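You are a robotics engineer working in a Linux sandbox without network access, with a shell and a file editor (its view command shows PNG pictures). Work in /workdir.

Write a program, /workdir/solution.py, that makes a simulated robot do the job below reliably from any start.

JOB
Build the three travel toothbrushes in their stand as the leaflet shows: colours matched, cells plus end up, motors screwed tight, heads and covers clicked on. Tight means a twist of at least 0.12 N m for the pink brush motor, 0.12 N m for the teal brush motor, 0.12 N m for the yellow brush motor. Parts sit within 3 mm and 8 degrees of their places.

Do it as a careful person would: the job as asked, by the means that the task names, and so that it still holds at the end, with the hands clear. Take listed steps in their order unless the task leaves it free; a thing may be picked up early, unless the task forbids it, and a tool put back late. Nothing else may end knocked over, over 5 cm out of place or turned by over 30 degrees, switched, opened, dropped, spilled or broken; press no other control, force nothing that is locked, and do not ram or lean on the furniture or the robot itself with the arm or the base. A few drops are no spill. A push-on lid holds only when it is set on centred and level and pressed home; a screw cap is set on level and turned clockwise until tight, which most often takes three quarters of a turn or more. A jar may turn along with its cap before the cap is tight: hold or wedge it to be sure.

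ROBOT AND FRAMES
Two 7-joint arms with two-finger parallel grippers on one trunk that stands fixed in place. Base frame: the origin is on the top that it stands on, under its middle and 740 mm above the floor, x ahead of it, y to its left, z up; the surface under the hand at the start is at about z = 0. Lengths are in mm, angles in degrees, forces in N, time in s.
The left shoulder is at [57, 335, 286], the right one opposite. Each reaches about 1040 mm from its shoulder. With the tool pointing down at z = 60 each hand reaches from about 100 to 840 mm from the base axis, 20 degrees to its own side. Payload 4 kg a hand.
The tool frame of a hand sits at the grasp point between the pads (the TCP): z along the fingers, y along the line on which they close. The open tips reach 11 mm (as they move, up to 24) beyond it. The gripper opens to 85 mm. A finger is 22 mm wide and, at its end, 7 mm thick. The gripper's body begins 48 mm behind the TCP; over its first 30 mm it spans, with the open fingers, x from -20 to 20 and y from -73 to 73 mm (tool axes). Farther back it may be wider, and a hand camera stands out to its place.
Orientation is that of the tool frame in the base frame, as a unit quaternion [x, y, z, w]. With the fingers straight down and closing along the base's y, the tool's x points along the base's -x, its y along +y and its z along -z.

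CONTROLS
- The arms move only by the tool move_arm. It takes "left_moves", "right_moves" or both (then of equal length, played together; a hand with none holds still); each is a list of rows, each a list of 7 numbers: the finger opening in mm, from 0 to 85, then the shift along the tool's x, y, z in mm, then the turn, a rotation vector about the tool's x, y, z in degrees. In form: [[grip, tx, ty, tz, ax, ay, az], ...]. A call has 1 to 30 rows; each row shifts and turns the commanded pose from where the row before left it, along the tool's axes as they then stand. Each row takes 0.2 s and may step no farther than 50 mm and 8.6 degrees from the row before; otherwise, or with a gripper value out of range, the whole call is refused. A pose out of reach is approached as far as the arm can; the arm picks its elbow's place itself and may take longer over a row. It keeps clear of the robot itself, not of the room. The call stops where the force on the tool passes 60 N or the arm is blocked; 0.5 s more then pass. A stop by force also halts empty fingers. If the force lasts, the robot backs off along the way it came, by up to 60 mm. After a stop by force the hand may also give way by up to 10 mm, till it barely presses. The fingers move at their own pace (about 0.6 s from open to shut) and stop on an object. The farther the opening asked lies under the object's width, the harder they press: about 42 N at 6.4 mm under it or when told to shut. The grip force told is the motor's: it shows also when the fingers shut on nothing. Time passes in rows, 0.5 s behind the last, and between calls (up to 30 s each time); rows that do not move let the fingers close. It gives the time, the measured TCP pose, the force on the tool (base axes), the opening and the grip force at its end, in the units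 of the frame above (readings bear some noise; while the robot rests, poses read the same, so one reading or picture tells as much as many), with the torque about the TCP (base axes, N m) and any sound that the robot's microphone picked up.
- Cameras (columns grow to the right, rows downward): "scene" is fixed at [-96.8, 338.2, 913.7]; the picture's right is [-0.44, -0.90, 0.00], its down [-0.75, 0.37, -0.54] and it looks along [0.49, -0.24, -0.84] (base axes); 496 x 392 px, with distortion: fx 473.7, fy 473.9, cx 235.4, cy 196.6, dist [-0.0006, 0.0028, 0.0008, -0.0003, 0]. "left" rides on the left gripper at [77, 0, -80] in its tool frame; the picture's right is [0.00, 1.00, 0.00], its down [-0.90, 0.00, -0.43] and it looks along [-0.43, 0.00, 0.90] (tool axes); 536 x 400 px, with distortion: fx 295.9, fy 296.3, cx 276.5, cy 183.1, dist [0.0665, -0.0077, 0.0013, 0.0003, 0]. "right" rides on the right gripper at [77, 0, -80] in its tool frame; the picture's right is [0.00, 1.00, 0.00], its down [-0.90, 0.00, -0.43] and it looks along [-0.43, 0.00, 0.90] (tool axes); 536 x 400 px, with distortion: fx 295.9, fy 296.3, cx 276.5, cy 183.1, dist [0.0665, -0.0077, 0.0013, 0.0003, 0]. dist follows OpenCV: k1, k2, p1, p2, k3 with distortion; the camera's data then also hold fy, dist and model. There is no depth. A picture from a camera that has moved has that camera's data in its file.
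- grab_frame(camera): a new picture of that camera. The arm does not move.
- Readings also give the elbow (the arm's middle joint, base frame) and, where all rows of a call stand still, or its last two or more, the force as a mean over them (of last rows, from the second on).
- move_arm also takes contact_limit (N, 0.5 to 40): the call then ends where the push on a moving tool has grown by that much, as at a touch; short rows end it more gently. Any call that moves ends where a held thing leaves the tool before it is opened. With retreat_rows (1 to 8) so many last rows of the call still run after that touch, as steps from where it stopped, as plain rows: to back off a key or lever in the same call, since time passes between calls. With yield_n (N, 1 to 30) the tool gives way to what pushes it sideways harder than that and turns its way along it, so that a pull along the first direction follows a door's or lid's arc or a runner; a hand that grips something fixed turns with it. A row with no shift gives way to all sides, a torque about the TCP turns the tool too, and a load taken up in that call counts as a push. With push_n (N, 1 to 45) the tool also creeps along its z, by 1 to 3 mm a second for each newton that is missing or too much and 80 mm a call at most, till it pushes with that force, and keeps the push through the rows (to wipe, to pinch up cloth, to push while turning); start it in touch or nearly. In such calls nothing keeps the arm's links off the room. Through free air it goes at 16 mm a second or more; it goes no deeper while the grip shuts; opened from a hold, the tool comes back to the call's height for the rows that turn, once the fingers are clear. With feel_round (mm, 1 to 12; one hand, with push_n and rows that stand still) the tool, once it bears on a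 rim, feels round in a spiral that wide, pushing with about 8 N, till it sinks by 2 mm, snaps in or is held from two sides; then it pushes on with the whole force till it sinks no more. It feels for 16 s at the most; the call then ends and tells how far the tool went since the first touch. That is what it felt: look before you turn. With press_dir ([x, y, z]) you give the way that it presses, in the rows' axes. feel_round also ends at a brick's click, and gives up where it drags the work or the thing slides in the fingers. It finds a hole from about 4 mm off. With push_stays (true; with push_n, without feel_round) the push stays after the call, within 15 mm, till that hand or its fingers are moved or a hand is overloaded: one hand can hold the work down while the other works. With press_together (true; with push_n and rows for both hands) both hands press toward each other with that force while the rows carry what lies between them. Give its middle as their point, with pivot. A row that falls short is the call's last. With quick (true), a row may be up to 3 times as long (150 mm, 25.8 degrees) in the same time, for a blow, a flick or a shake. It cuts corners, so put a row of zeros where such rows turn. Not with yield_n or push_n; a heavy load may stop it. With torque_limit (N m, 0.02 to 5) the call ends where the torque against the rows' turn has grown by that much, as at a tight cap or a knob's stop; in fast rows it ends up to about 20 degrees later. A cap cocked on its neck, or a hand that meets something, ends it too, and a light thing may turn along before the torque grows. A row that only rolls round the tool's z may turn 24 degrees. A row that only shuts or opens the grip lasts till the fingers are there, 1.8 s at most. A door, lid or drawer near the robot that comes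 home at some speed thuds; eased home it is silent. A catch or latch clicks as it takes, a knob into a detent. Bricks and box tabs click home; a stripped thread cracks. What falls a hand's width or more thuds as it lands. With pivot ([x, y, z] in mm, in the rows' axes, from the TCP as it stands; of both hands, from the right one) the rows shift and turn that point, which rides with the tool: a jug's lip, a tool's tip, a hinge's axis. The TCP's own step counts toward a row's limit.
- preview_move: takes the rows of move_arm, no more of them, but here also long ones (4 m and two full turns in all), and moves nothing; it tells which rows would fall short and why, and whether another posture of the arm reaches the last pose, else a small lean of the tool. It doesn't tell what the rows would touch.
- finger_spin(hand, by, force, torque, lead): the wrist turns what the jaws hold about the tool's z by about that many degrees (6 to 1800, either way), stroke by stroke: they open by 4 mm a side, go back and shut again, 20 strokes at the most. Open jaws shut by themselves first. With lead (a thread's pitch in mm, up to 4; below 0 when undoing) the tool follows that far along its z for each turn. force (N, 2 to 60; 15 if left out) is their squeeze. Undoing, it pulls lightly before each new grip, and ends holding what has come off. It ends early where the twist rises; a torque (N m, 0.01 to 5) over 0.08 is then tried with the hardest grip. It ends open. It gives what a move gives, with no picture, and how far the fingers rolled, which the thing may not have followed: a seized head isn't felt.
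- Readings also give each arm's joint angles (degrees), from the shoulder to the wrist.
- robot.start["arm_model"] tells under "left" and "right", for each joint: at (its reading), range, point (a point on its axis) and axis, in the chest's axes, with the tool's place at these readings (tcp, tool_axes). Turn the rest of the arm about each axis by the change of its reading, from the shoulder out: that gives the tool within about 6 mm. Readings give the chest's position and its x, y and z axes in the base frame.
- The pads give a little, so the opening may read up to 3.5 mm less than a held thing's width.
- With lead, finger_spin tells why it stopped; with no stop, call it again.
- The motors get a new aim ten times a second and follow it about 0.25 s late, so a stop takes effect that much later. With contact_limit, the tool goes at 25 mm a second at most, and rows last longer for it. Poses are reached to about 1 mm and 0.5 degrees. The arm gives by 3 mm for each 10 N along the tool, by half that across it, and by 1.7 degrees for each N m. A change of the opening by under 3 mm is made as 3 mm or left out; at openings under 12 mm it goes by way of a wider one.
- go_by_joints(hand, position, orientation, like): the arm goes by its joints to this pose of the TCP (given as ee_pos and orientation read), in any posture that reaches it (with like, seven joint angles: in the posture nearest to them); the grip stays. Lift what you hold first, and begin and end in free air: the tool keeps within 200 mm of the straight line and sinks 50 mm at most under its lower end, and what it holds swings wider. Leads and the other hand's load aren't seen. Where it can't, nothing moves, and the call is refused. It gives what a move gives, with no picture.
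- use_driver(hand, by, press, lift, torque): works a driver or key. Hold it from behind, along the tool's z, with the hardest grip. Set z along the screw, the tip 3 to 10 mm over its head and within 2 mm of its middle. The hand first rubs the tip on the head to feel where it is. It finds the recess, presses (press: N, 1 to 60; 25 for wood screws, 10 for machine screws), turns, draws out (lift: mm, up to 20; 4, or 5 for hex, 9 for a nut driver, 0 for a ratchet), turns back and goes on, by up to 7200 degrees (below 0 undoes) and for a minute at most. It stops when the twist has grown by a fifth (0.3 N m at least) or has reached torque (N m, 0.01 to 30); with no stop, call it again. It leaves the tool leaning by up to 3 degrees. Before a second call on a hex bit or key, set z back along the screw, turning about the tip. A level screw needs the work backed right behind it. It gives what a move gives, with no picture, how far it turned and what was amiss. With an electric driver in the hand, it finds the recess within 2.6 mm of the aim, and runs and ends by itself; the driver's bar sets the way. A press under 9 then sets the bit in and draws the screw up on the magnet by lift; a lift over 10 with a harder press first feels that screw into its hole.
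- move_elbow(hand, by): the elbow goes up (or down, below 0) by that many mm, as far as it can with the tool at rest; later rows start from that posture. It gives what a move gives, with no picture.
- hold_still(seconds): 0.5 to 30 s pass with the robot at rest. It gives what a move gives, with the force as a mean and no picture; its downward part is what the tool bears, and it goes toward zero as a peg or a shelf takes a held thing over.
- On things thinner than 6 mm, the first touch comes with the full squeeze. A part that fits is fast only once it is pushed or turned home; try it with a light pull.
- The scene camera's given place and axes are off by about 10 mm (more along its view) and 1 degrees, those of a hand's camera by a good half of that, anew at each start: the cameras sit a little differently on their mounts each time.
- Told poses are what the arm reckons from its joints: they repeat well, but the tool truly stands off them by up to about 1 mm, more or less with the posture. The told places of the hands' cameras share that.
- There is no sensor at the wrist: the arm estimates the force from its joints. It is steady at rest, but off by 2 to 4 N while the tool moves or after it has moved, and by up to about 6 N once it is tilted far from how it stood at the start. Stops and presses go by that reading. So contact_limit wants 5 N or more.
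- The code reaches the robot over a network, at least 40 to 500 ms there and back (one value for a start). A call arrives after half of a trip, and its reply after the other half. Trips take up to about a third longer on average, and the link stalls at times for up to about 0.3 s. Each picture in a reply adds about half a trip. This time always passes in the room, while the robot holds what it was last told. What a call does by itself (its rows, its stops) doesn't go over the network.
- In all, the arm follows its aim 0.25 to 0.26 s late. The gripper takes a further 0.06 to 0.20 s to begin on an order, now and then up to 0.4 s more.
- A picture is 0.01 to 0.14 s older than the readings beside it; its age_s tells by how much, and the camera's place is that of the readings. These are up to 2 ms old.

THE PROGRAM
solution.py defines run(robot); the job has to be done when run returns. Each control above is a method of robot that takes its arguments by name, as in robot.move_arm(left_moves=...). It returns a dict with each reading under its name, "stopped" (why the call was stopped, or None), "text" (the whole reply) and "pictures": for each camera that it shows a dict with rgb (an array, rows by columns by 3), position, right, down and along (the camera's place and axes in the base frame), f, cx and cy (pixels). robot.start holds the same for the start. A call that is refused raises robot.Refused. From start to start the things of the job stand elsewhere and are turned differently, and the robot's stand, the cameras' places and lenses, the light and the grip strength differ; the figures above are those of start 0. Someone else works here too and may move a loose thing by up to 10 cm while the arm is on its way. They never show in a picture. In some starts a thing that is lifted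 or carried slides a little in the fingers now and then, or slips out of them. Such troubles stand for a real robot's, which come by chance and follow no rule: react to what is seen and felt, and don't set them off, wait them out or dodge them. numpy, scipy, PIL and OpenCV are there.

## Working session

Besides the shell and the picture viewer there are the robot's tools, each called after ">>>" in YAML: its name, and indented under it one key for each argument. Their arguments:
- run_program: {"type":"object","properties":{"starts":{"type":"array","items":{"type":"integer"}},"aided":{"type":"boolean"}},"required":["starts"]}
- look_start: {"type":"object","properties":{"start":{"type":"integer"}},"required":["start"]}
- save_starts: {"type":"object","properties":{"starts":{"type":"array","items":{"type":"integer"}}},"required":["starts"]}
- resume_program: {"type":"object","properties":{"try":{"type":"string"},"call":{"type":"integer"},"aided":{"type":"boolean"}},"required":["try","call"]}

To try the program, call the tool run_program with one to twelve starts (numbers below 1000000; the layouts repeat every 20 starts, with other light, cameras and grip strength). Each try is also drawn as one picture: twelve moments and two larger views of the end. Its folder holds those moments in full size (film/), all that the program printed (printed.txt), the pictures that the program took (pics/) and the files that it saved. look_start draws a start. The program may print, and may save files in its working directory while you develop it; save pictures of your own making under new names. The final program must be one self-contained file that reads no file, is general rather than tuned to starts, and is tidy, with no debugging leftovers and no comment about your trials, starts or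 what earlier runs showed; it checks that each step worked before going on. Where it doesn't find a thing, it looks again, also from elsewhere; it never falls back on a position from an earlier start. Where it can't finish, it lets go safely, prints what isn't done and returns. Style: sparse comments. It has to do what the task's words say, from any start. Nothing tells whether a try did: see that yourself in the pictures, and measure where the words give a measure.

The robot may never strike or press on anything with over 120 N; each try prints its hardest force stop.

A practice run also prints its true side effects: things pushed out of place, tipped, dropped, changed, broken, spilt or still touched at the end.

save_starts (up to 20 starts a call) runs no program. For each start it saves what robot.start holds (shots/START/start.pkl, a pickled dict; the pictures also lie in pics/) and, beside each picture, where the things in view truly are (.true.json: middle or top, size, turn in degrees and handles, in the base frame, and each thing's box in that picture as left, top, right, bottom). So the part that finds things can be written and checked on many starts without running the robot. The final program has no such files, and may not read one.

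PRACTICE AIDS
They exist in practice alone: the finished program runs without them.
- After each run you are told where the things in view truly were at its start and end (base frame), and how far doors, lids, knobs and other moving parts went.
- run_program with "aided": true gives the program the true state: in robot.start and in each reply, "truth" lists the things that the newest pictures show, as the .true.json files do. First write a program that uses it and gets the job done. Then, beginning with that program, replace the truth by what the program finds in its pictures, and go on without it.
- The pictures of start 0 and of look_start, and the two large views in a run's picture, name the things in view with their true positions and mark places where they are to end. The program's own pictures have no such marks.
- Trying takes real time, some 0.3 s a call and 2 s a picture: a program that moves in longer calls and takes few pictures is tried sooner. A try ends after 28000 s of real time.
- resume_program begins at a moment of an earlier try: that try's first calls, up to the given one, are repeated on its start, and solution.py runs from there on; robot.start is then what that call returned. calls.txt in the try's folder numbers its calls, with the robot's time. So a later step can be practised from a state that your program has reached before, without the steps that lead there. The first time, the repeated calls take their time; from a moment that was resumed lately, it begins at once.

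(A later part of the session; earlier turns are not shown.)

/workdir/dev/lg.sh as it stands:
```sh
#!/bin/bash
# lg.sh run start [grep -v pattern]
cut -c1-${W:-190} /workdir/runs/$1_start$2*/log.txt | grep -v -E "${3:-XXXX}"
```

>>> run_program:
  starts: [16,17,18,19,15,9,10,11,7]
  aided: true

```text
start 16: the program ran to its end; ended at 2819 s after 1589 calls; force stops 0; side effects: none; picture: runs/026_start16/film.png
truly, at the start (base frame, mm): stone toothbrush stand middle [444.0, 59.0, 12.0], turned 180.0 degrees; pink brush handle middle [398.0, -51.0, 29.0], turned -173.0 degrees; battery cell middle [733.0, 126.0, 25.0], turned 21.0 degrees; black seal ring middle [638.0, -21.0, 19.0], turned -179.0 degrees; teal brush handle middle [606.0, -133.0, 29.0], turned 50.0 degrees; battery cell middle [455.0, 136.0, 25.0], turned -140.0 degrees; black seal ring middle [580.0, -22.0, 19.0], turned -179.0 degrees; yellow brush handle middle [312.0, -35.0, 29.0], turned 17.0 degrees; battery cell middle [265.0, 143.0, 25.0], turned -137.0 degrees; black seal ring middle [522.0, -23.0, 19.0], turned -179.0 degrees; pink brush motor middle [317.0, -114.0, 13.0], turned -38.0 degrees; pink brush head middle [162.0, -9.0, 42.0], turned -174.0 degrees; pink brush cover middle [222.0, 210.0, 13.0], turned 151.0 degrees; teal brush motor middle [71.0, 91.0, 13.0], turned -32.0 degrees; teal brush head middle [105.0, -15.0, 42.0], turned -174.0 degrees; teal brush cover middle [182.0, 106.0, 13.0], turned -99.0 degrees
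truly, at the end (base frame, mm): stone toothbrush stand middle [445.0, 58.0, 12.0], turned 180.0 degrees; pink brush handle middle [514.0, 59.0, 33.0], turned -164.0 degrees; teal brush handle middle [445.0, 59.0, 33.0], turned 80.0 degrees; yellow brush handle middle [374.0, 58.0, 33.0], turned 34.0 degrees; pink brush motor middle [514.0, 59.0, 83.0], turned 51.0 degrees; pink brush head middle [514.0, 59.0, 134.0], turned -158.0 degrees; pink brush cover middle [514.0, 59.0, 134.0], turned -152.0 degrees; teal brush motor middle [445.0, 59.0, 83.0], turned 2.0 degrees; teal brush head middle [445.0, 59.0, 134.0], turned -148.0 degrees; teal brush cover middle [445.0, 59.0, 134.0], turned 83.0 degrees; yellow brush motor middle [374.0, 58.0, 83.0], turned 135.0 degrees; yellow brush head middle [374.0, 58.0, 134.0], turned -159.0 degrees; yellow brush cover middle [374.0, 58.0, 134.0], turned -131.0 degrees
teal brush, cell: the part slipped out of the fingers
teal brush, motor: the teal motor isn't between the fingers
yellow brush, motor: the part slipped out of the fingers
yellow brush, cover: the part slipped out of the fingers
pink brush, cover: the part slipped out of the fingers
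DONE

start 17: the program ran to its end; ended at 2603 s after 1253 calls; force stops 0; side effects: none; picture: runs/026_start17/film.png
truly, at the start (base frame, mm): stone toothbrush stand middle [396.0, -193.0, 12.0], turned 166.0 degrees; pink brush handle middle [278.0, 101.0, 29.0], turned -81.0 degrees; battery cell middle [48.0, -182.0, 25.0], turned 161.0 degrees; black seal ring middle [102.0, -79.0, 19.0], turned 0.0 degrees; teal brush handle middle [279.0, 47.0, 29.0], turned -75.0 degrees; battery cell middle [134.0, -176.0, 25.0], turned 161.0 degrees; black seal ring middle [160.0, -79.0, 19.0], turned 0.0 degrees; yellow brush handle middle [50.0, 121.0, 29.0], turned -129.0 degrees; battery cell middle [313.0, -79.0, 25.0], turned 132.0 degrees; black seal ring middle [218.0, -79.0, 19.0], turned 0.0 degrees; pink brush motor middle [608.0, 135.0, 13.0], turned -76.0 degrees; pink brush head middle [674.0, 1.0, 42.0], turned -3.0 degrees; pink brush cover middle [819.0, -62.0, 13.0], turned 137.0 degrees; teal brush motor middle [470.0, 42.0, 13.0], turned -85.0 degrees; teal brush head middle [732.0, -2.0, 42.0], turned -3.0 degrees; teal brush cover middle [728.0, -186.0, 13.0], turned -160.0 degrees
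truly, at the end (base frame, mm): stone toothbrush stand middle [397.0, -191.0, 12.0], turned 166.0 degrees; pink brush handle middle [465.0, -207.0, 33.0], turned -105.0 degrees; black seal ring middle [330.0, -174.0, 50.0], turned 58.0 degrees; teal brush handle middle [398.0, -191.0, 33.0], turned -89.0 degrees; black seal ring middle [466.0, -207.0, 50.0], turned 61.0 degrees; yellow brush handle middle [329.0, -174.0, 33.0], turned 108.0 degrees; black seal ring middle [398.0, -191.0, 50.0], turned 15.0 degrees; pink brush motor middle [465.0, -207.0, 83.0], turned 87.0 degrees; pink brush head middle [465.0, -208.0, 134.0], turned -33.0 degrees; pink brush cover middle [465.0, -207.0, 134.0], turned -43.0 degrees; teal brush motor middle [398.0, -191.0, 83.0], turned -92.0 degrees; teal brush head middle [398.0, -191.0, 134.0], turned -14.0 degrees; teal brush cover middle [398.0, -191.0, 134.0], turned 74.0 degrees; yellow brush motor middle [329.0, -174.0, 83.0], turned 114.0 degrees; yellow brush head middle [329.0, -174.0, 134.0], turned -33.0 degrees; yellow brush cover middle [329.0, -174.0, 134.0], turned 95.0 degrees
yellow brush, cell: the part slipped out of the fingers
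teal brush, motor: the teal motor isn't between the fingers
DONE

start 18: the program ran to its end; ended at 2430 s after 1389 calls; force stops 0; side effects: none; picture: runs/026_start18/film.png
truly, at the start (base frame, mm): stone toothbrush stand middle [374.0, 126.0, 12.0], turned -5.0 degrees; pink brush handle middle [787.0, 109.0, 29.0], turned -98.0 degrees; battery cell middle [772.0, -105.0, 25.0], turned -116.0 degrees; black seal ring middle [718.0, 16.0, 19.0], turned 180.0 degrees; teal brush handle middle [525.0, -96.0, 29.0], turned -165.0 degrees; battery cell middle [688.0, -36.0, 33.0], turned 100.0 degrees; black seal ring middle [660.0, 16.0, 19.0], turned 180.0 degrees; yellow brush handle middle [536.0, -49.0, 29.0], turned -6.0 degrees; battery cell middle [436.0, -19.0, 25.0], turned 177.0 degrees; black seal ring middle [602.0, 16.0, 19.0], turned 180.0 degrees; pink brush motor middle [-26.0, 109.0, 13.0], turned 124.0 degrees; pink brush head middle [146.0, -44.0, 42.0], turned -178.0 degrees; pink brush cover middle [302.0, 7.0, 13.0], turned -49.0 degrees; teal brush cover middle [345.0, -92.0, 13.0], turned -117.0 degrees; yellow brush motor middle [508.0, 12.0, 13.0], turned 38.0 degrees; yellow brush head middle [204.0, -42.0, 42.0], turned -178.0 degrees
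truly, at the end (base frame, mm): stone toothbrush stand middle [375.0, 124.0, 12.0], turned -5.0 degrees; pink brush handle middle [305.0, 131.0, 33.0], turned -57.0 degrees; black seal ring middle [305.0, 131.0, 50.0], turned -141.0 degrees; teal brush handle middle [375.0, 124.0, 33.0], turned -110.0 degrees; black seal ring middle [445.0, 118.0, 50.0], turned -153.0 degrees; yellow brush handle middle [444.0, 119.0, 33.0], turned 30.0 degrees; black seal ring middle [375.0, 123.0, 50.0], turned -123.0 degrees; pink brush motor middle [305.0, 131.0, 83.0], turned 180.0 degrees; pink brush head middle [305.0, 131.0, 134.0], turned -163.0 degrees; pink brush cover middle [305.0, 131.0, 134.0], turned -165.0 degrees; teal brush motor middle [375.0, 124.0, 83.0], turned -40.0 degrees; teal brush head middle [375.0, 124.0, 134.0], turned -134.0 degrees; teal brush cover middle [375.0, 124.0, 134.0], turned -117.0 degrees; yellow brush motor middle [444.0, 119.0, 83.0], turned -78.0 degrees; yellow brush head middle [444.0, 119.0, 134.0], turned -88.0 degrees; yellow brush cover middle [444.0, 119.0, 134.0], turned -96.0 degrees
yellow brush, handle: the part slipped out of the fingers
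pink brush, ring: the ring has slid in the fingers
teal brush, motor: the right hand doesn't get to its place
pink brush, cover: the part slipped out of the fingers
DONE

start 19: the program ran to its end; ended at 2269 s after 1253 calls; force stops 0; side effects: none; picture: runs/026_start19/film.png
truly, at the start (base frame, mm): stone toothbrush stand middle [315.0, 68.0, 12.0], turned -95.0 degrees; pink brush handle middle [743.0, -21.0, 29.0], turned -178.0 degrees; battery cell middle [784.0, 122.0, 25.0], turned -173.0 degrees; black seal ring middle [656.0, -57.0, 19.0], turned 171.0 degrees; teal brush handle middle [788.0, 81.0, 29.0], turned -74.0 degrees; battery cell middle [716.0, 68.0, 25.0], turned -98.0 degrees; black seal ring middle [599.0, -48.0, 19.0], turned 171.0 degrees; yellow brush handle middle [672.0, 37.0, 29.0], turned 168.0 degrees; battery cell middle [460.0, -86.0, 25.0], turned 154.0 degrees; black seal ring middle [541.0, -38.0, 19.0], turned 171.0 degrees; pink brush motor middle [416.0, -11.0, 13.0], turned 80.0 degrees; pink brush head middle [160.0, 16.0, 42.0], turned -180.0 degrees; pink brush cover middle [366.0, -87.0, 13.0], turned -175.0 degrees; teal brush motor middle [44.0, 126.0, 13.0], turned -45.0 degrees; teal brush head middle [102.0, 16.0, 42.0], turned -180.0 degrees; teal brush cover middle [-2.0, -128.0, 13.0], turned -51.0 degrees
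truly, at the end (base frame, mm): stone toothbrush stand middle [317.0, 67.0, 12.0], turned -95.0 degrees; pink brush handle middle [323.0, 138.0, 33.0], turned 0.0 degrees; black seal ring middle [322.0, 137.0, 50.0], turned -143.0 degrees; teal brush handle middle [317.0, 68.0, 33.0], turned -148.0 degrees; black seal ring middle [311.0, -3.0, 50.0], turned -179.0 degrees; yellow brush handle middle [311.0, -2.0, 33.0], turned 129.0 degrees; black seal ring middle [318.0, 68.0, 50.0], turned 155.0 degrees; pink brush motor middle [323.0, 138.0, 83.0], turned 45.0 degrees; pink brush head middle [323.0, 138.0, 134.0], turned 177.0 degrees; pink brush cover middle [366.0, -87.0, 13.0], turned -175.0 degrees; teal brush motor middle [317.0, 68.0, 83.0], turned -11.0 degrees; teal brush head middle [318.0, 68.0, 135.0], turned -165.0 degrees; teal brush cover middle [-2.0, -128.0, 13.0], turned -51.0 degrees; yellow brush motor middle [311.0, -2.0, 83.0], turned -147.0 degrees; yellow brush head middle [311.0, -2.0, 134.0], turned -174.0 degrees; yellow brush cover middle [186.0, 101.0, 13.0], turned -170.0 degrees
pink brush, handle: the part slipped out of the fingers
yellow brush, cell: the cell doesn't go in
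teal brush, cover: the teal cover is out of the hands' reach
teal brush, cover: the teal cover is out of the hands' reach
teal brush, cover: the teal cover is out of the hands' reach
teal brush, cover: the teal cover is out of the hands' reach
teal brush, cover: the teal cover is out of the hands' reach
teal brush, cover: the teal cover is out of the hands' reach
teal brush, cover: the teal cover is out of the hands' reach
Traceback (most recent call last):
  File "solution.py", line 1993, in dev_run
    job.build(kind, brush); job.checkpoint()
    ~~~~~~~~~^^^^^^^^^^^^^
  File "solution.py", line 1893, in build
    raise Trouble(f"the {kind} of the {brush.name} isn't in place")
<run_path>.Trouble: the cover of the teal brush isn't in place

start 15: the program ran to its end; ended at 1319 s after 801 calls; force stops 0; side effects: none; picture: runs/026_start15/film.png
truly, at the start (base frame, mm): stone toothbrush stand middle [251.0, 229.0, 12.0], turned -15.0 degrees; pink brush handle middle [325.0, 125.0, 29.0], turned -177.0 degrees; battery cell middle [164.0, 544.0, 25.0], turned -11.0 degrees; black seal ring middle [425.0, 450.0, 19.0], turned -97.0 degrees; teal brush handle middle [190.0, 326.0, 29.0], turned 55.0 degrees; battery cell middle [458.0, 405.0, 33.0], turned 157.0 degrees; black seal ring middle [417.0, 393.0, 19.0], turned -97.0 degrees; yellow brush handle middle [360.0, 522.0, 29.0], turned -109.0 degrees; battery cell middle [278.0, 93.0, 25.0], turned -86.0 degrees; black seal ring middle [410.0, 335.0, 19.0], turned -97.0 degrees; pink brush motor middle [385.0, 38.0, 13.0], turned 114.0 degrees; pink brush head middle [254.0, -127.0, 42.0], turned -92.0 degrees; teal brush head middle [253.0, -185.0, 42.0], turned -92.0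 degrees; teal brush cover middle [478.0, 176.0, 13.0], turned 61.0 degrees; yellow brush motor middle [297.0, 26.0, 13.0], turned 164.0 degrees; yellow brush head middle [256.0, -69.0, 42.0], turned -92.0 degrees
truly, at the end (base frame, mm): stone toothbrush stand middle [251.0, 230.0, 12.0], turned -15.0 degrees; pink brush handle middle [184.0, 248.0, 33.0], turned -133.0 degrees; battery cell middle [184.0, 247.0, 33.0], turned -62.0 degrees; black seal ring middle [184.0, 248.0, 50.0], turned -98.0 degrees; teal brush handle middle [251.0, 229.0, 33.0], turned 35.0 degrees; battery cell middle [319.0, 212.0, 33.0], turned 132.0 degrees; black seal ring middle [251.0, 230.0, 50.0], turned -57.0 degrees; yellow brush handle middle [319.0, 212.0, 33.0], turned -86.0 degrees; black seal ring middle [319.0, 213.0, 50.0], turned -121.0 degrees; pink brush motor middle [184.0, 248.0, 87.0], turned -140.0 degrees; pink brush cover middle [116.0, 41.0, 13.0], turned 169.0 degrees; teal brush motor middle [251.0, 229.0, 83.0], turned -82.0 degrees; teal brush cover middle [478.0, 176.0, 13.0], turned 61.0 degrees; yellow brush motor middle [319.0, 212.0, 83.0], turned -30.0 degrees; yellow brush head middle [256.0, -69.0, 42.0], turned -92.0 degrees; cell board middle [444.0, 390.0, 12.0], turned -98.0 degrees
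pink brush, motor: the right arm fell short
pink brush, motor: the right arm fell short
pink brush, motor: the right arm fell short
pink brush, motor: the right arm fell short
pink brush, motor: the right arm fell short
pink brush, motor: the right arm fell short
pink brush, motor: the right arm fell short
Traceback (most recent call last):
  File "solution.py", line 1993, in dev_run
    job.build(kind, brush); job.checkpoint()
    ~~~~~~~~~^^^^^^^^^^^^^
  File "solution.py", line 1893, in build
    raise Trouble(f"the {kind} of the {brush.name} isn't in place")
<run_path>.Trouble: the motor of the pink brush isn't in place

The right arm stays where it is: the right arm fell short

start 9: the program ran to its end; ended at 2236 s after 1246 calls; force stops 0; side effects: none; picture: runs/026_start9/film.png
truly, at the start (base frame, mm): stone toothbrush stand middle [405.0, 32.0, 12.0], turned 177.0 degrees; pink brush handle middle [444.0, -78.0, 29.0], turned -132.0 degrees; battery cell middle [810.0, 3.0, 25.0], turned -30.0 degrees; black seal ring middle [704.0, -20.0, 19.0], turned -178.0 degrees; teal brush handle middle [652.0, 301.0, 29.0], turned 152.0 degrees; battery cell middle [639.0, 151.0, 25.0], turned 5.0 degrees; black seal ring middle [646.0, -22.0, 19.0], turned -178.0 degrees; yellow brush handle middle [582.0, 116.0, 29.0], turned -141.0 degrees; battery cell middle [518.0, 130.0, 25.0], turned -95.0 degrees; black seal ring middle [588.0, -24.0, 19.0], turned -178.0 degrees; pink brush motor middle [336.0, 182.0, 13.0], turned -102.0 degrees; pink brush head middle [173.0, -17.0, 42.0], turned 170.0 degrees; pink brush cover middle [55.0, -102.0, 13.0], turned 156.0 degrees; teal brush motor middle [181.0, 190.0, 13.0], turned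 158.0 degrees; teal brush head middle [116.0, -7.0, 42.0], turned 170.0 degrees; teal brush cover middle [174.0, 71.0, 13.0], turned 42.0 degrees
truly, at the end (base frame, mm): stone toothbrush stand middle [406.0, 32.0, 12.0], turned 178.0 degrees; pink brush handle middle [476.0, 29.0, 33.0], turned -100.0 degrees; black seal ring middle [337.0, 35.0, 50.0], turned -118.0 degrees; teal brush handle middle [406.0, 33.0, 33.0], turned 121.0 degrees; black seal ring middle [476.0, 30.0, 50.0], turned -142.0 degrees; yellow brush handle middle [336.0, 35.0, 33.0], turned -166.0 degrees; black seal ring middle [406.0, 33.0, 50.0], turned -164.0 degrees; pink brush motor middle [476.0, 29.0, 83.0], turned 60.0 degrees; pink brush head middle [476.0, 30.0, 134.0], turned -142.0 degrees; pink brush cover middle [476.0, 29.0, 134.0], turned 73.0 degrees; teal brush motor middle [406.0, 33.0, 83.0], turned 136.0 degrees; teal brush head middle [406.0, 33.0, 134.0], turned -145.0 degrees; teal brush cover middle [406.0, 33.0, 134.0], turned 167.0 degrees; yellow brush motor middle [336.0, 35.0, 83.0], turned -118.0 degrees; yellow brush head middle [336.0, 35.0, 134.0], turned -175.0 degrees; yellow brush cover middle [336.0, 35.0, 134.0], turned -179.0 degrees
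DONE

start 10: the program ran to its end; ended at 2151 s after 1238 calls; force stops 0; side effects: none; picture: runs/026_start10/film.png
truly, at the start (base frame, mm): stone toothbrush stand middle [237.0, 5.0, 12.0], turned -102.0 degrees; pink brush handle middle [313.0, 382.0, 29.0], turned -130.0 degrees; battery cell middle [188.0, 323.0, 25.0], turned -78.0 degrees; black seal ring middle [334.0, 268.0, 19.0], turned -90.0 degrees; teal brush handle middle [475.0, 129.0, 29.0], turned -178.0 degrees; battery cell middle [280.0, 219.0, 25.0], turned 159.0 degrees; black seal ring middle [334.0, 210.0, 19.0], turned -90.0 degrees; yellow brush handle middle [483.0, -37.0, 29.0], turned 1.0 degrees; battery cell middle [370.0, 11.0, 25.0], turned -14.0 degrees; black seal ring middle [334.0, 152.0, 19.0], turned -90.0 degrees; pink brush motor middle [188.0, -356.0, 13.0], turned 80.0 degrees; pink brush head middle [315.0, -306.0, 42.0], turned -91.0 degrees; pink brush cover middle [433.0, -151.0, 13.0], turned -87.0 degrees; teal brush motor middle [406.0, -52.0, 13.0], turned 131.0 degrees; teal brush head middle [313.0, -364.0, 42.0], turned -91.0 degrees; teal brush cover middle [57.0, -128.0, 13.0], turned -174.0 degrees
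truly, at the end (base frame, mm): stone toothbrush stand middle [238.0, 5.0, 12.0], turned -102.0 degrees; pink brush handle middle [252.0, 74.0, 33.0], turned 176.0 degrees; teal brush handle middle [238.0, 5.0, 33.0], turned 114.0 degrees; pink brush motor middle [252.0, 74.0, 83.0], turned -21.0 degrees; pink brush head middle [252.0, 74.0, 134.0], turned -75.0 degrees; pink brush cover middle [252.0, 74.0, 134.0], turned -16.0 degrees; teal brush motor middle [238.0, 5.0, 83.0], turned -14.0 degrees; teal brush cover middle [238.0, 5.0, 134.0], turned 2.0 degrees; yellow brush motor middle [224.0, -63.0, 83.0], turned -15.0 degrees; yellow brush cover middle [224.0, -63.0, 134.0], turned -15.0 degrees
yellow brush, motor: the yellow motor isn't between the fingers
pink brush, motor: the part slipped out of the fingers
teal brush, cover: the left arm finds no clear way
DONE

start 11: the program ran to its end; ended at 2410 s after 1321 calls; force stops 0; side effects: none; picture: runs/026_start11/film.png
truly, at the start (base frame, mm): stone toothbrush stand middle [434.0, 26.0, 12.0], turned -92.0 degrees; pink brush handle middle [657.0, 263.0, 29.0], turned 52.0 degrees; battery cell middle [768.0, -8.0, 33.0], turned -133.0 degrees; black seal ring middle [725.0, 16.0, 19.0], turned -145.0 degrees; teal brush handle middle [544.0, 33.0, 29.0], turned 110.0 degrees; battery cell middle [669.0, 98.0, 25.0], turned -37.0 degrees; black seal ring middle [678.0, -17.0, 19.0], turned -145.0 degrees; yellow brush handle middle [750.0, 98.0, 29.0], turned 146.0 degrees; battery cell middle [503.0, -34.0, 25.0], turned 44.0 degrees; black seal ring middle [630.0, -51.0, 19.0], turned -145.0 degrees; pink brush motor middle [317.0, -12.0, 13.0], turned -110.0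 degrees; pink brush head middle [160.0, 16.0, 42.0], turned -180.0 degrees; pink brush cover middle [15.0, 124.0, 13.0], turned 10.0 degrees; teal brush motor middle [305.0, -106.0, 13.0], turned -83.0 degrees; teal brush head middle [102.0, 16.0, 42.0], turned -180.0 degrees; teal brush cover middle [5.0, -153.0, 13.0], turned 169.0 degrees
truly, at the end (base frame, mm): stone toothbrush stand middle [435.0, 26.0, 12.0], turned -92.0 degrees; pink brush handle middle [439.0, 96.0, 33.0], turned 38.0 degrees; black seal ring middle [438.0, 96.0, 50.0], turned -143.0 degrees; teal brush handle middle [436.0, 25.0, 33.0], turned 100.0 degrees; black seal ring middle [434.0, -44.0, 50.0], turned -115.0 degrees; yellow brush handle middle [433.0, -44.0, 33.0], turned 100.0 degrees; black seal ring middle [436.0, 25.0, 50.0], turned -125.0 degrees; pink brush motor middle [439.0, 96.0, 83.0], turned 60.0 degrees; pink brush head middle [439.0, 96.0, 134.0], turned -117.0 degrees; pink brush cover middle [439.0, 96.0, 134.0], turned 157.0 degrees; teal brush motor middle [436.0, 25.0, 83.0], turned 46.0 degrees; teal brush head middle [436.0, 25.0, 134.0], turned -136.0 degrees; teal brush cover middle [436.0, 25.0, 134.0], turned 171.0 degrees; yellow brush motor middle [433.0, -44.0, 83.0], turned -112.0 degrees; yellow brush head middle [433.0, -44.0, 134.0], turned -119.0 degrees; yellow brush cover middle [433.0, -44.0, 134.0], turned -136.0 degrees
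yellow brush, cell: the part slipped out of the fingers
yellow brush, motor: the yellow motor isn't between the fingers
yellow brush, motor: the yellow motor isn't where it was
DONE

start 7: the program ran to its end; ended at 297 s after 138 calls; force stops 0; side effects: none; picture: runs/026_start7/film.png
truly, at the start (base frame, mm): stone toothbrush stand middle [412.0, 9.0, 12.0], turned -175.0 degrees; pink brush handle middle [347.0, 85.0, 29.0], turned 172.0 degrees; battery cell middle [845.0, -69.0, 25.0], turned -177.0 degrees; black seal ring middle [726.0, 49.0, 18.0], turned 179.0 degrees; teal brush handle middle [486.0, 181.0, 29.0], turned 57.0 degrees; battery cell middle [675.0, -83.0, 7.0], turned -104.0 degrees; black seal ring middle [666.0, 42.0, 19.0], turned -176.0 degrees; black seal ring middle [608.0, 38.0, 19.0], turned -175.0 degrees; pink brush motor middle [288.0, 213.0, 13.0], turned -179.0 degrees; pink brush head middle [162.0, 58.0, 42.0], turned -178.0 degrees; pink brush cover middle [9.0, 119.0, 13.0], turned -163.0 degrees; teal brush motor middle [464.0, 103.0, 13.0], turned -1.0 degrees; teal brush head middle [104.0, 56.0, 42.0], turned -178.0 degrees; yellow brush motor middle [307.0, 149.0, 13.0], turned -165.0 degrees; yellow brush head middle [220.0, 60.0, 42.0], turned -178.0 degrees; yellow brush cover middle [60.0, 216.0, 13.0], turned -147.0 degrees
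truly, at the end (base frame, mm): stone toothbrush stand middle [412.0, 9.0, 12.0], turned -175.0 degrees; pink brush handle middle [347.0, 85.0, 29.0], turned 172.0 degrees; battery cell middle [845.0, -69.0, 25.0], turned -177.0 degrees; black seal ring middle [726.0, 49.0, 18.0], turned 179.0 degrees; teal brush handle middle [486.0, 181.0, 29.0], turned 57.0 degrees; battery cell middle [675.0, -83.0, 7.0], turned -104.0 degrees; black seal ring middle [666.0, 42.0, 19.0], turned -176.0 degrees; black seal ring middle [608.0, 38.0, 19.0], turned -175.0 degrees; pink brush motor middle [288.0, 213.0, 13.0], turned -179.0 degrees; pink brush head middle [162.0, 58.0, 42.0], turned -178.0 degrees; pink brush cover middle [9.0, 119.0, 13.0], turned -163.0 degrees; teal brush motor middle [464.0, 103.0, 13.0], turned -1.0 degrees; teal brush head middle [104.0, 56.0, 42.0], turned -178.0 degrees; yellow brush motor middle [307.0, 149.0, 13.0], turned -165.0 degrees; yellow brush head middle [220.0, 60.0, 42.0], turned -178.0 degrees; yellow brush cover middle [60.0, 216.0, 13.0], turned -147.0 degrees
Traceback (most recent call last):
  File "solution.py", line 1987, in dev_run
    if not state: job.prepare(); job.checkpoint()
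                  ~~~~~~~~~~~^^
  File "solution.py", line 1431, in prepare
    raise Trouble("the stand or the leaflet isn't to be seen")
<run_path>.Trouble: the stand or the leaflet isn't to be seen
```

```bash
cd /workdir && W=210 dev/lg.sh 026 15 "TRUE|push" | sed -n '/== motor pink/,$p' | head -50; echo; W=210 dev/lg.sh 026 15 "TRUE|push" | grep stroke | head -12
```

```text
[1192|78|718] == motor pink brush
[1192|79|718]   plan pink motor right 3.9 True
[1205|79|724]    refind pink motor [389.6, 27.7, 12.3] [-0.41, 0.91, -0.01] 0.96 0.92
[1216|80|732]    at grasp [0.4, -0.1, -0.3] 0.89 0.97 lean 60.4
[1217|80|733]    width 25.6 26.3
[1235|81|744]    measure pink brush [183.2, 247.6, 61.5] [-0.6, 0.1] 0.97 247
[1248|81|750]    load [0.2, 0.0, -0.5, -0.0, -1.0, 0.0, 0.0] amount 0.13 match 0.54 0.51 107 width 25.6
[1256|81|757]    felt [178.5, 232.7, 88.6] [0.1, -0.2, -0.2] [-1.2, -2.4, 7.8]
[1256|81|757]    insert motor (0, 0) height 55.6 [-1.2, -2.4, 7.8]
[1276|82|769]    measure pink brush [184.0, 246.6, 115.0] [0.5, -0.5] 0.93 191
[1276|82|769]    gauge motor 55.1 0.96 134
[1303|82|783] call move_arm ["right hand out of reach, approached as far as the arm can: row 3 (row 3: the arm would meet the robot's body; short by 0.0 mm and "]
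[1303|82|783] !! pink brush, motor: the right arm fell short
[1303|82|783] 
[1307|82|786] call move_arm ['right hand out of reach, approached as far as the arm can: row 3 (row 3: the arm would meet the other arm; short by 4.0 mm and 0.0']
[1307|82|786] !! pink brush, motor: the right arm fell short
[1307|82|786] 
[1308|82|788] call move_arm ['right hand out of reach, approached as far as the arm can: row 1 (row 1: the arm would meet the other arm; short by 17.0 mm and 0.']
[1308|82|788] !! pink brush, motor: the right arm fell short
[1308|82|788] 
[1310|82|790] call move_arm ['right hand out of reach, approached as far as the arm can: row 1 (row 1: the arm would meet the other arm; short by 17.0 mm and 0.']
[1310|82|790] !! pink brush, motor: the right arm fell short
[1310|82|790] 
[1312|82|792] call move_arm ['right hand out of reach, approached as far as the arm can: row 1 (row 1: the arm would meet the other arm; short by 17.0 mm and 0.']
[1312|82|792] !! pink brush, motor: the right arm fell short
[1312|82|792] 
[1314|82|794] call move_arm ['right hand out of reach, approached as far as the arm can: row 1 (row 1: the arm would meet the other arm; short by 17.0 mm and 0.']
[1314|82|794] !! pink brush, motor: the right arm fell short
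[1314|82|794] 
[1316|82|796] call move_arm ['right hand out of reach, approached as far as the arm can: row 1 (row 1: the arm would meet the other arm; short by 17.0 mm and 0.']
[1316|82|796] !! pink brush, motor: the right arm fell short
[1316|82|796] 
[1316|82|796] !! Traceback (most recent call last):
  File "solution.py", line 1993, in dev_run
    job.build(kind, brush); job.checkpoint()
    ~~~~~~~~~^^^^^^^^^^^^^
  File "solution.py", line 1893, in build
    raise Trouble(f"the {kind} of the {brush.name} isn't in place")
<run_path>.Trouble: the motor of the pink brush isn't in place

[1317|82|798] call move_arm ['right hand out of reach, approached as far as the arm can: row 1 (row 1: the arm would meet the other arm; short by 17.0 mm and 0.']
[1317|82|798] !! The right arm stays where it is: the right arm fell short
[1319|82|800] memory 349

[908|74|543]    stroke [62.0, 51.0, -19.0, 70.0, 17.0, 62.0, 67.0] [97.0, 60.0, 59.0, 72.0, -50.0, 74.0, -69.0] links [108.7, 39.9] sunk 1.2 [-2.1, -4.0, 16.6] 0.01
[926|74|554]    stroke [44.0, 69.0, -72.0, 69.0, 64.0, 82.0, 42.0] [97.0, 60.0, 59.0, 72.0, -51.0, 74.0, -69.0] links [107.8, 39.7] sunk 1.4 [-0.7, -5.3, 16.3] -0.11
[943|74|565]    stroke [44.0, 69.0, -72.0, 69.0, 64.0, 82.0, 42.0] [97.0, 60.0, 59.0, 72.0, -50.0, 74.0, -69.0] links [108.2, 39.7] sunk 1.4 [-0.9, -4.6, 17.3] -0.1
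[960|74|576]    stroke [44.0, 69.0, -72.0, 70.0, 64.0, 82.0, 42.0] [97.0, 60.0, 59.0, 72.0, -51.0, 74.0, -69.0] links [107.1, 39.0] sunk 1.4 [-2.3, -5.4, 17.1] -0.04
[978|74|587]    stroke [44.0, 69.0, -72.0, 69.0, 64.0, 82.0, 42.0] [97.0, 60.0, 59.0, 72.0, -51.0, 75.0, -69.0] links [107.7, 39.0] sunk 1.7 [-2.7, -6.7, 18.5] -0.05
[994|74|597]    stroke [44.0, 69.0, -72.0, 70.0, 64.0, 81.0, 42.0] [97.0, 60.0, 59.0, 72.0, -50.0, 74.0, -69.0] links [107.9, 39.5] sunk 1.1 [-2.6, -5.9, 19.3] -0.04
[1092|78|655]    stroke [63.0, 50.0, -2.0, 68.0, 2.0, 61.0, 69.0] [89.0, 60.0, 57.0, 70.0, -49.0, 75.0, -79.0] links [96.7, 83.5] sunk 1.1 [-2.6, -0.8, 15.3] -0.07
[1110|78|666]    stroke [44.0, 59.0, -47.0, 67.0, 42.0, 70.0, 45.0] [87.0, 58.0, 51.0, 70.0, -44.0, 72.0, -82.0] links [97.9, 97.0] sunk 1.3 [-3.8, -1.5, 17.2] -0.22
[1128|78|677]    stroke [42.0, 61.0, -52.0, 67.0, 46.0, 72.0, 44.0] [86.0, 58.0, 49.0, 69.0, -43.0, 71.0, -82.0] links [98.1, 99.1] sunk 1.2 [-3.4, -2.5, 16.6] 0.01
[1144|78|686]    stroke [43.0, 60.0, -50.0, 67.0, 44.0, 71.0, 44.0] [87.0, 57.0, 50.0, 70.0, -43.0, 71.0, -82.0] links [98.8, 98.8] sunk 1.3 [-2.4, -1.1, 15.3] -0.13
[1163|78|698]    stroke [43.0, 60.0, -49.0, 67.0, 44.0, 71.0, 44.0] [87.0, 58.0, 50.0, 70.0, -43.0, 71.0, -82.0] links [99.2, 98.1] sunk 0.4 [-3.9, -0.3, 19.3] -0.09
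[1180|78|708]    stroke [42.0, 61.0, -52.0, 67.0, 47.0, 72.0, 43.0] [86.0, 57.0, 49.0, 70.0, -42.0, 70.0, -83.0] links [98.7, 99.3] sunk 0.4 [-2.5, -0.9, 17.8] 0.01
```

```bash
cd /workdir && W=230 dev/lg.sh 026 19 "push" | sed -n '/== cell yellow/,/checkpoint/p' | head -70;  W=210 dev/lg.sh 026 19 "TRUE|push" | sed -n '/== cover teal/,$p' | head -8
```

```text
[762|73|374] == cell yellow brush
[762|75|374]   plan cell left 0.7 True
[790|75|383]    refind cell [716.5, 67.1, 24.5] [0.0, 0.01, 1.0] 0.88 0.85
[796|76|387]    at grasp [-0.3, 0.1, 0.0] 0.96 0.84 lean -0.4
[798|76|388]    width 14.1 20.8
[818|77|399]    measure yellow brush [310.5, -2.2, 61.5] [0.9, -0.6] 1.0 243
[823|77|403]    load [1.7, -0.2, -0.5, 0.0, 1.6, -0.0, 0.1] amount 0.38 match 0.7 0.67 86 width 14.1
[829|77|408]    TRUE load off (tool) [0.7, -0.2, 0.4] tilt 3 vs 1.1
[829|77|408]    TRUE [('cell', [-0.0, 0.5], 65.0, 3, -141.0), ('handle', [-0.1, -0.1], 4.0, 0, 108.0)]
[832|77|410]    felt [310.9, -2.9, 121.6] [0.8, -0.5, -0.2] [1.9, 0.7, 6.1]
[832|77|410]    insert cell (0, 0) height 62.1 [1.9, 0.7, 6.1]
[851|79|420]    measure yellow brush [310.3, -2.3, 61.5] [0.8, -0.7] 1.0 243
[856|79|424]    load [2.4, -0.4, -0.8, 0.1, 3.0, -0.0, 0.1] amount 0.51 match 0.7 0.71 86 width 14.1
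[862|79|429]    TRUE load off (tool) [1.2, 0.2, 0.9] tilt 4 vs 1.0
[862|79|429]    TRUE [('cell', [1.3, -0.3], 66.0, 4, -155.0), ('handle', [0.1, -0.0], 4.0, 0, 108.0)]
[866|79|431]    felt [311.7, -3.7, 121.7] [0.4, -0.3, -0.3] [2.6, -0.3, 5.7]
[866|79|431]    insert cell (0, 0) height 62.1 [2.6, -0.3, 5.7]
[871|79|437]    TRUE load off (tool) [1.0, 0.1, 0.6] tilt 4 vs 1.5
[871|79|437]    TRUE [('cell', [0.3, -0.3], 66.0, 4, -155.0), ('handle', [0.1, -0.0], 4.0, 0, 108.0)]
[875|79|439]    felt [310.6, -3.6, 121.1] [0.2, -0.5, -0.2] [1.0, -0.2, 7.0]
[875|79|439]    insert cell (1.3, 0) height 61.6 [1.0, -0.2, 7.0]
[878|79|443]    TRUE load off (tool) [2.2, 0.3, 0.2] tilt 7 vs 0.9
[878|79|443]    TRUE [('cell', [3.3, 0.7], 66.0, 7, -155.0), ('handle', [0.1, -0.0], 4.0, 0, 107.0)]
[882|79|445]    felt [312.8, -2.9, 121.9] [0.4, -0.3, -0.2] [1.8, -0.4, 5.8]
[882|79|445]    insert cell (-1.3, 0) height 62.4 [1.8, -0.4, 5.8]
[884|79|448]    TRUE load off (tool) [2.3, -0.1, 0.2] tilt 7 vs 1.0
[884|79|448]    TRUE [('cell', [2.3, -0.3], 65.0, 7, -155.0), ('handle', [0.1, -0.0], 4.0, 0, 107.0)]
[888|79|450]    felt [311.5, -3.9, 121.5] [0.2, -0.2, -0.2] [2.3, 0.0, 5.9]
[888|79|450]    insert cell (0, 1.1) height 62.0 [2.3, 0.0, 5.9]
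[894|79|456]    TRUE load off (tool) [2.0, -0.6, -0.0] tilt 7 vs 1.5
[894|79|456]    TRUE [('cell', [2.3, 1.7], 66.0, 7, -155.0), ('handle', [0.1, -0.0], 4.0, 0, 107.0)]
[897|79|458]    felt [312.1, -2.3, 121.5] [-0.2, -0.5, -0.2] [1.5, 0.3, 6.3]
[897|79|458]    insert cell (0, -1.1) height 62.0 [1.5, 0.3, 6.3]
[900|79|461]    TRUE load off (tool) [2.1, -0.0, 0.7] tilt 7 vs 0.9
[900|79|461]    TRUE [('cell', [-0.7, -0.3], 66.0, 7, -154.0), ('handle', [0.1, -0.0], 4.0, 0, 106.0)]
[903|79|463]    felt [308.7, -4.4, 120.5] [-0.1, 0.5, -0.2] [0.4, -0.6, 3.5]
[903|79|463]    insert cell (2.6, 0) height 61.0 [0.4, -0.6, 3.5]
[907|79|467]    TRUE load off (tool) [3.0, -0.4, -0.0] tilt 9 vs 0.9
[907|79|467]    TRUE [('cell', [5.3, 1.7], 66.0, 9, -154.0), ('handle', [-0.9, -0.0], 4.0, 0, 107.0)]
[910|79|469]    felt [314.1, -2.5, 121.8] [0.0, 0.1, -0.2] [2.3, -0.2, 5.6]
[910|79|469]    insert cell (-2.6, 0) height 62.3 [2.3, -0.2, 5.6]
[912|79|470] !! yellow brush, cell: the cell doesn't go in
[912|79|470] 
[914|80|472]    set down 0.3 [520.0, 120.0, 59.6]
[924|80|477]    felt [520.3, 120.3, 59.9] [0.2, -0.1, 0.0] [1.3, -0.4, 4.9]
[938|81|486]    measure yellow brush [309.7, -2.0, 61.6] [-0.2, -0.5] 1.0 244
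[938|81|486]    cell [0.0, 0.0] 0
[938|81|486]    TRUE [('handle', [-0.8, -0.2], 4.0, 0, 107.0)]
[938|83|486]   plan cell left 0.2 True
[957|84|495]    refind cell [525.5, 125.4, 24.7] [0.0, 0.0, 1.0] 0.94 0.81
[963|84|499]    at grasp [0.3, -0.5, 0.0] 0.9 0.83 lean 0.0
[965|84|500]    width 14.1 20.5
[984|85|511]    measure yellow brush [309.7, -2.1, 61.6] [-0.2, -0.6] 1.0 244
[989|86|515]    load [-0.2, -0.2, 0.5, 0.1, -0.1, 0.0, 0.0] amount 0.08 match 0.68 0.71 84 width 14.1
[994|86|520]    TRUE load off (tool) [-0.4, 0.3, -0.2] tilt 0 vs 0.6
[994|86|520]    TRUE [('cell', [-0.6, 0.4], 67.0, 0, -155.0), ('handle', [-0.8, -0.2], 4.0, 0, 107.0)]
[999|86|521]    insert cell (0, 0) height 28.2 [2.1, -0.7, -0.6]
[1012|86|530]    measure yellow brush [309.6, -2.2, 61.4] [-0.3, -0.6] 0.95 244
[1012|86|530]    cell [1.01, 0.47] 0
[1012|86|530]    TRUE [('cell', [0.3, -0.1], 8.0, 0, -154.0), ('handle', [-0.7, -0.1], 4.0, 0, 107.0)]
[1012|86|530] checkpoint 530
[2107|135|1162] == cover teal brush
[2107|135|1162]   plan teal cover None inf False
[2119|135|1169]    refind teal cover [-2.2, -128.2, 13.6] [0.63, -0.78, 0.03] 0.7 0.74
[2119|138|1169] !! teal brush, cover: the teal cover is out of the hands' reach
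[2119|138|1169] 
[2131|138|1176]    measure teal brush [317.8, 68.5, 176.9] [0.0, 0.5] 0.83 295
[2131|138|1176]    gauge cover 85.9 0.3 168
[2131|138|1176]   plan teal cover None inf False
```

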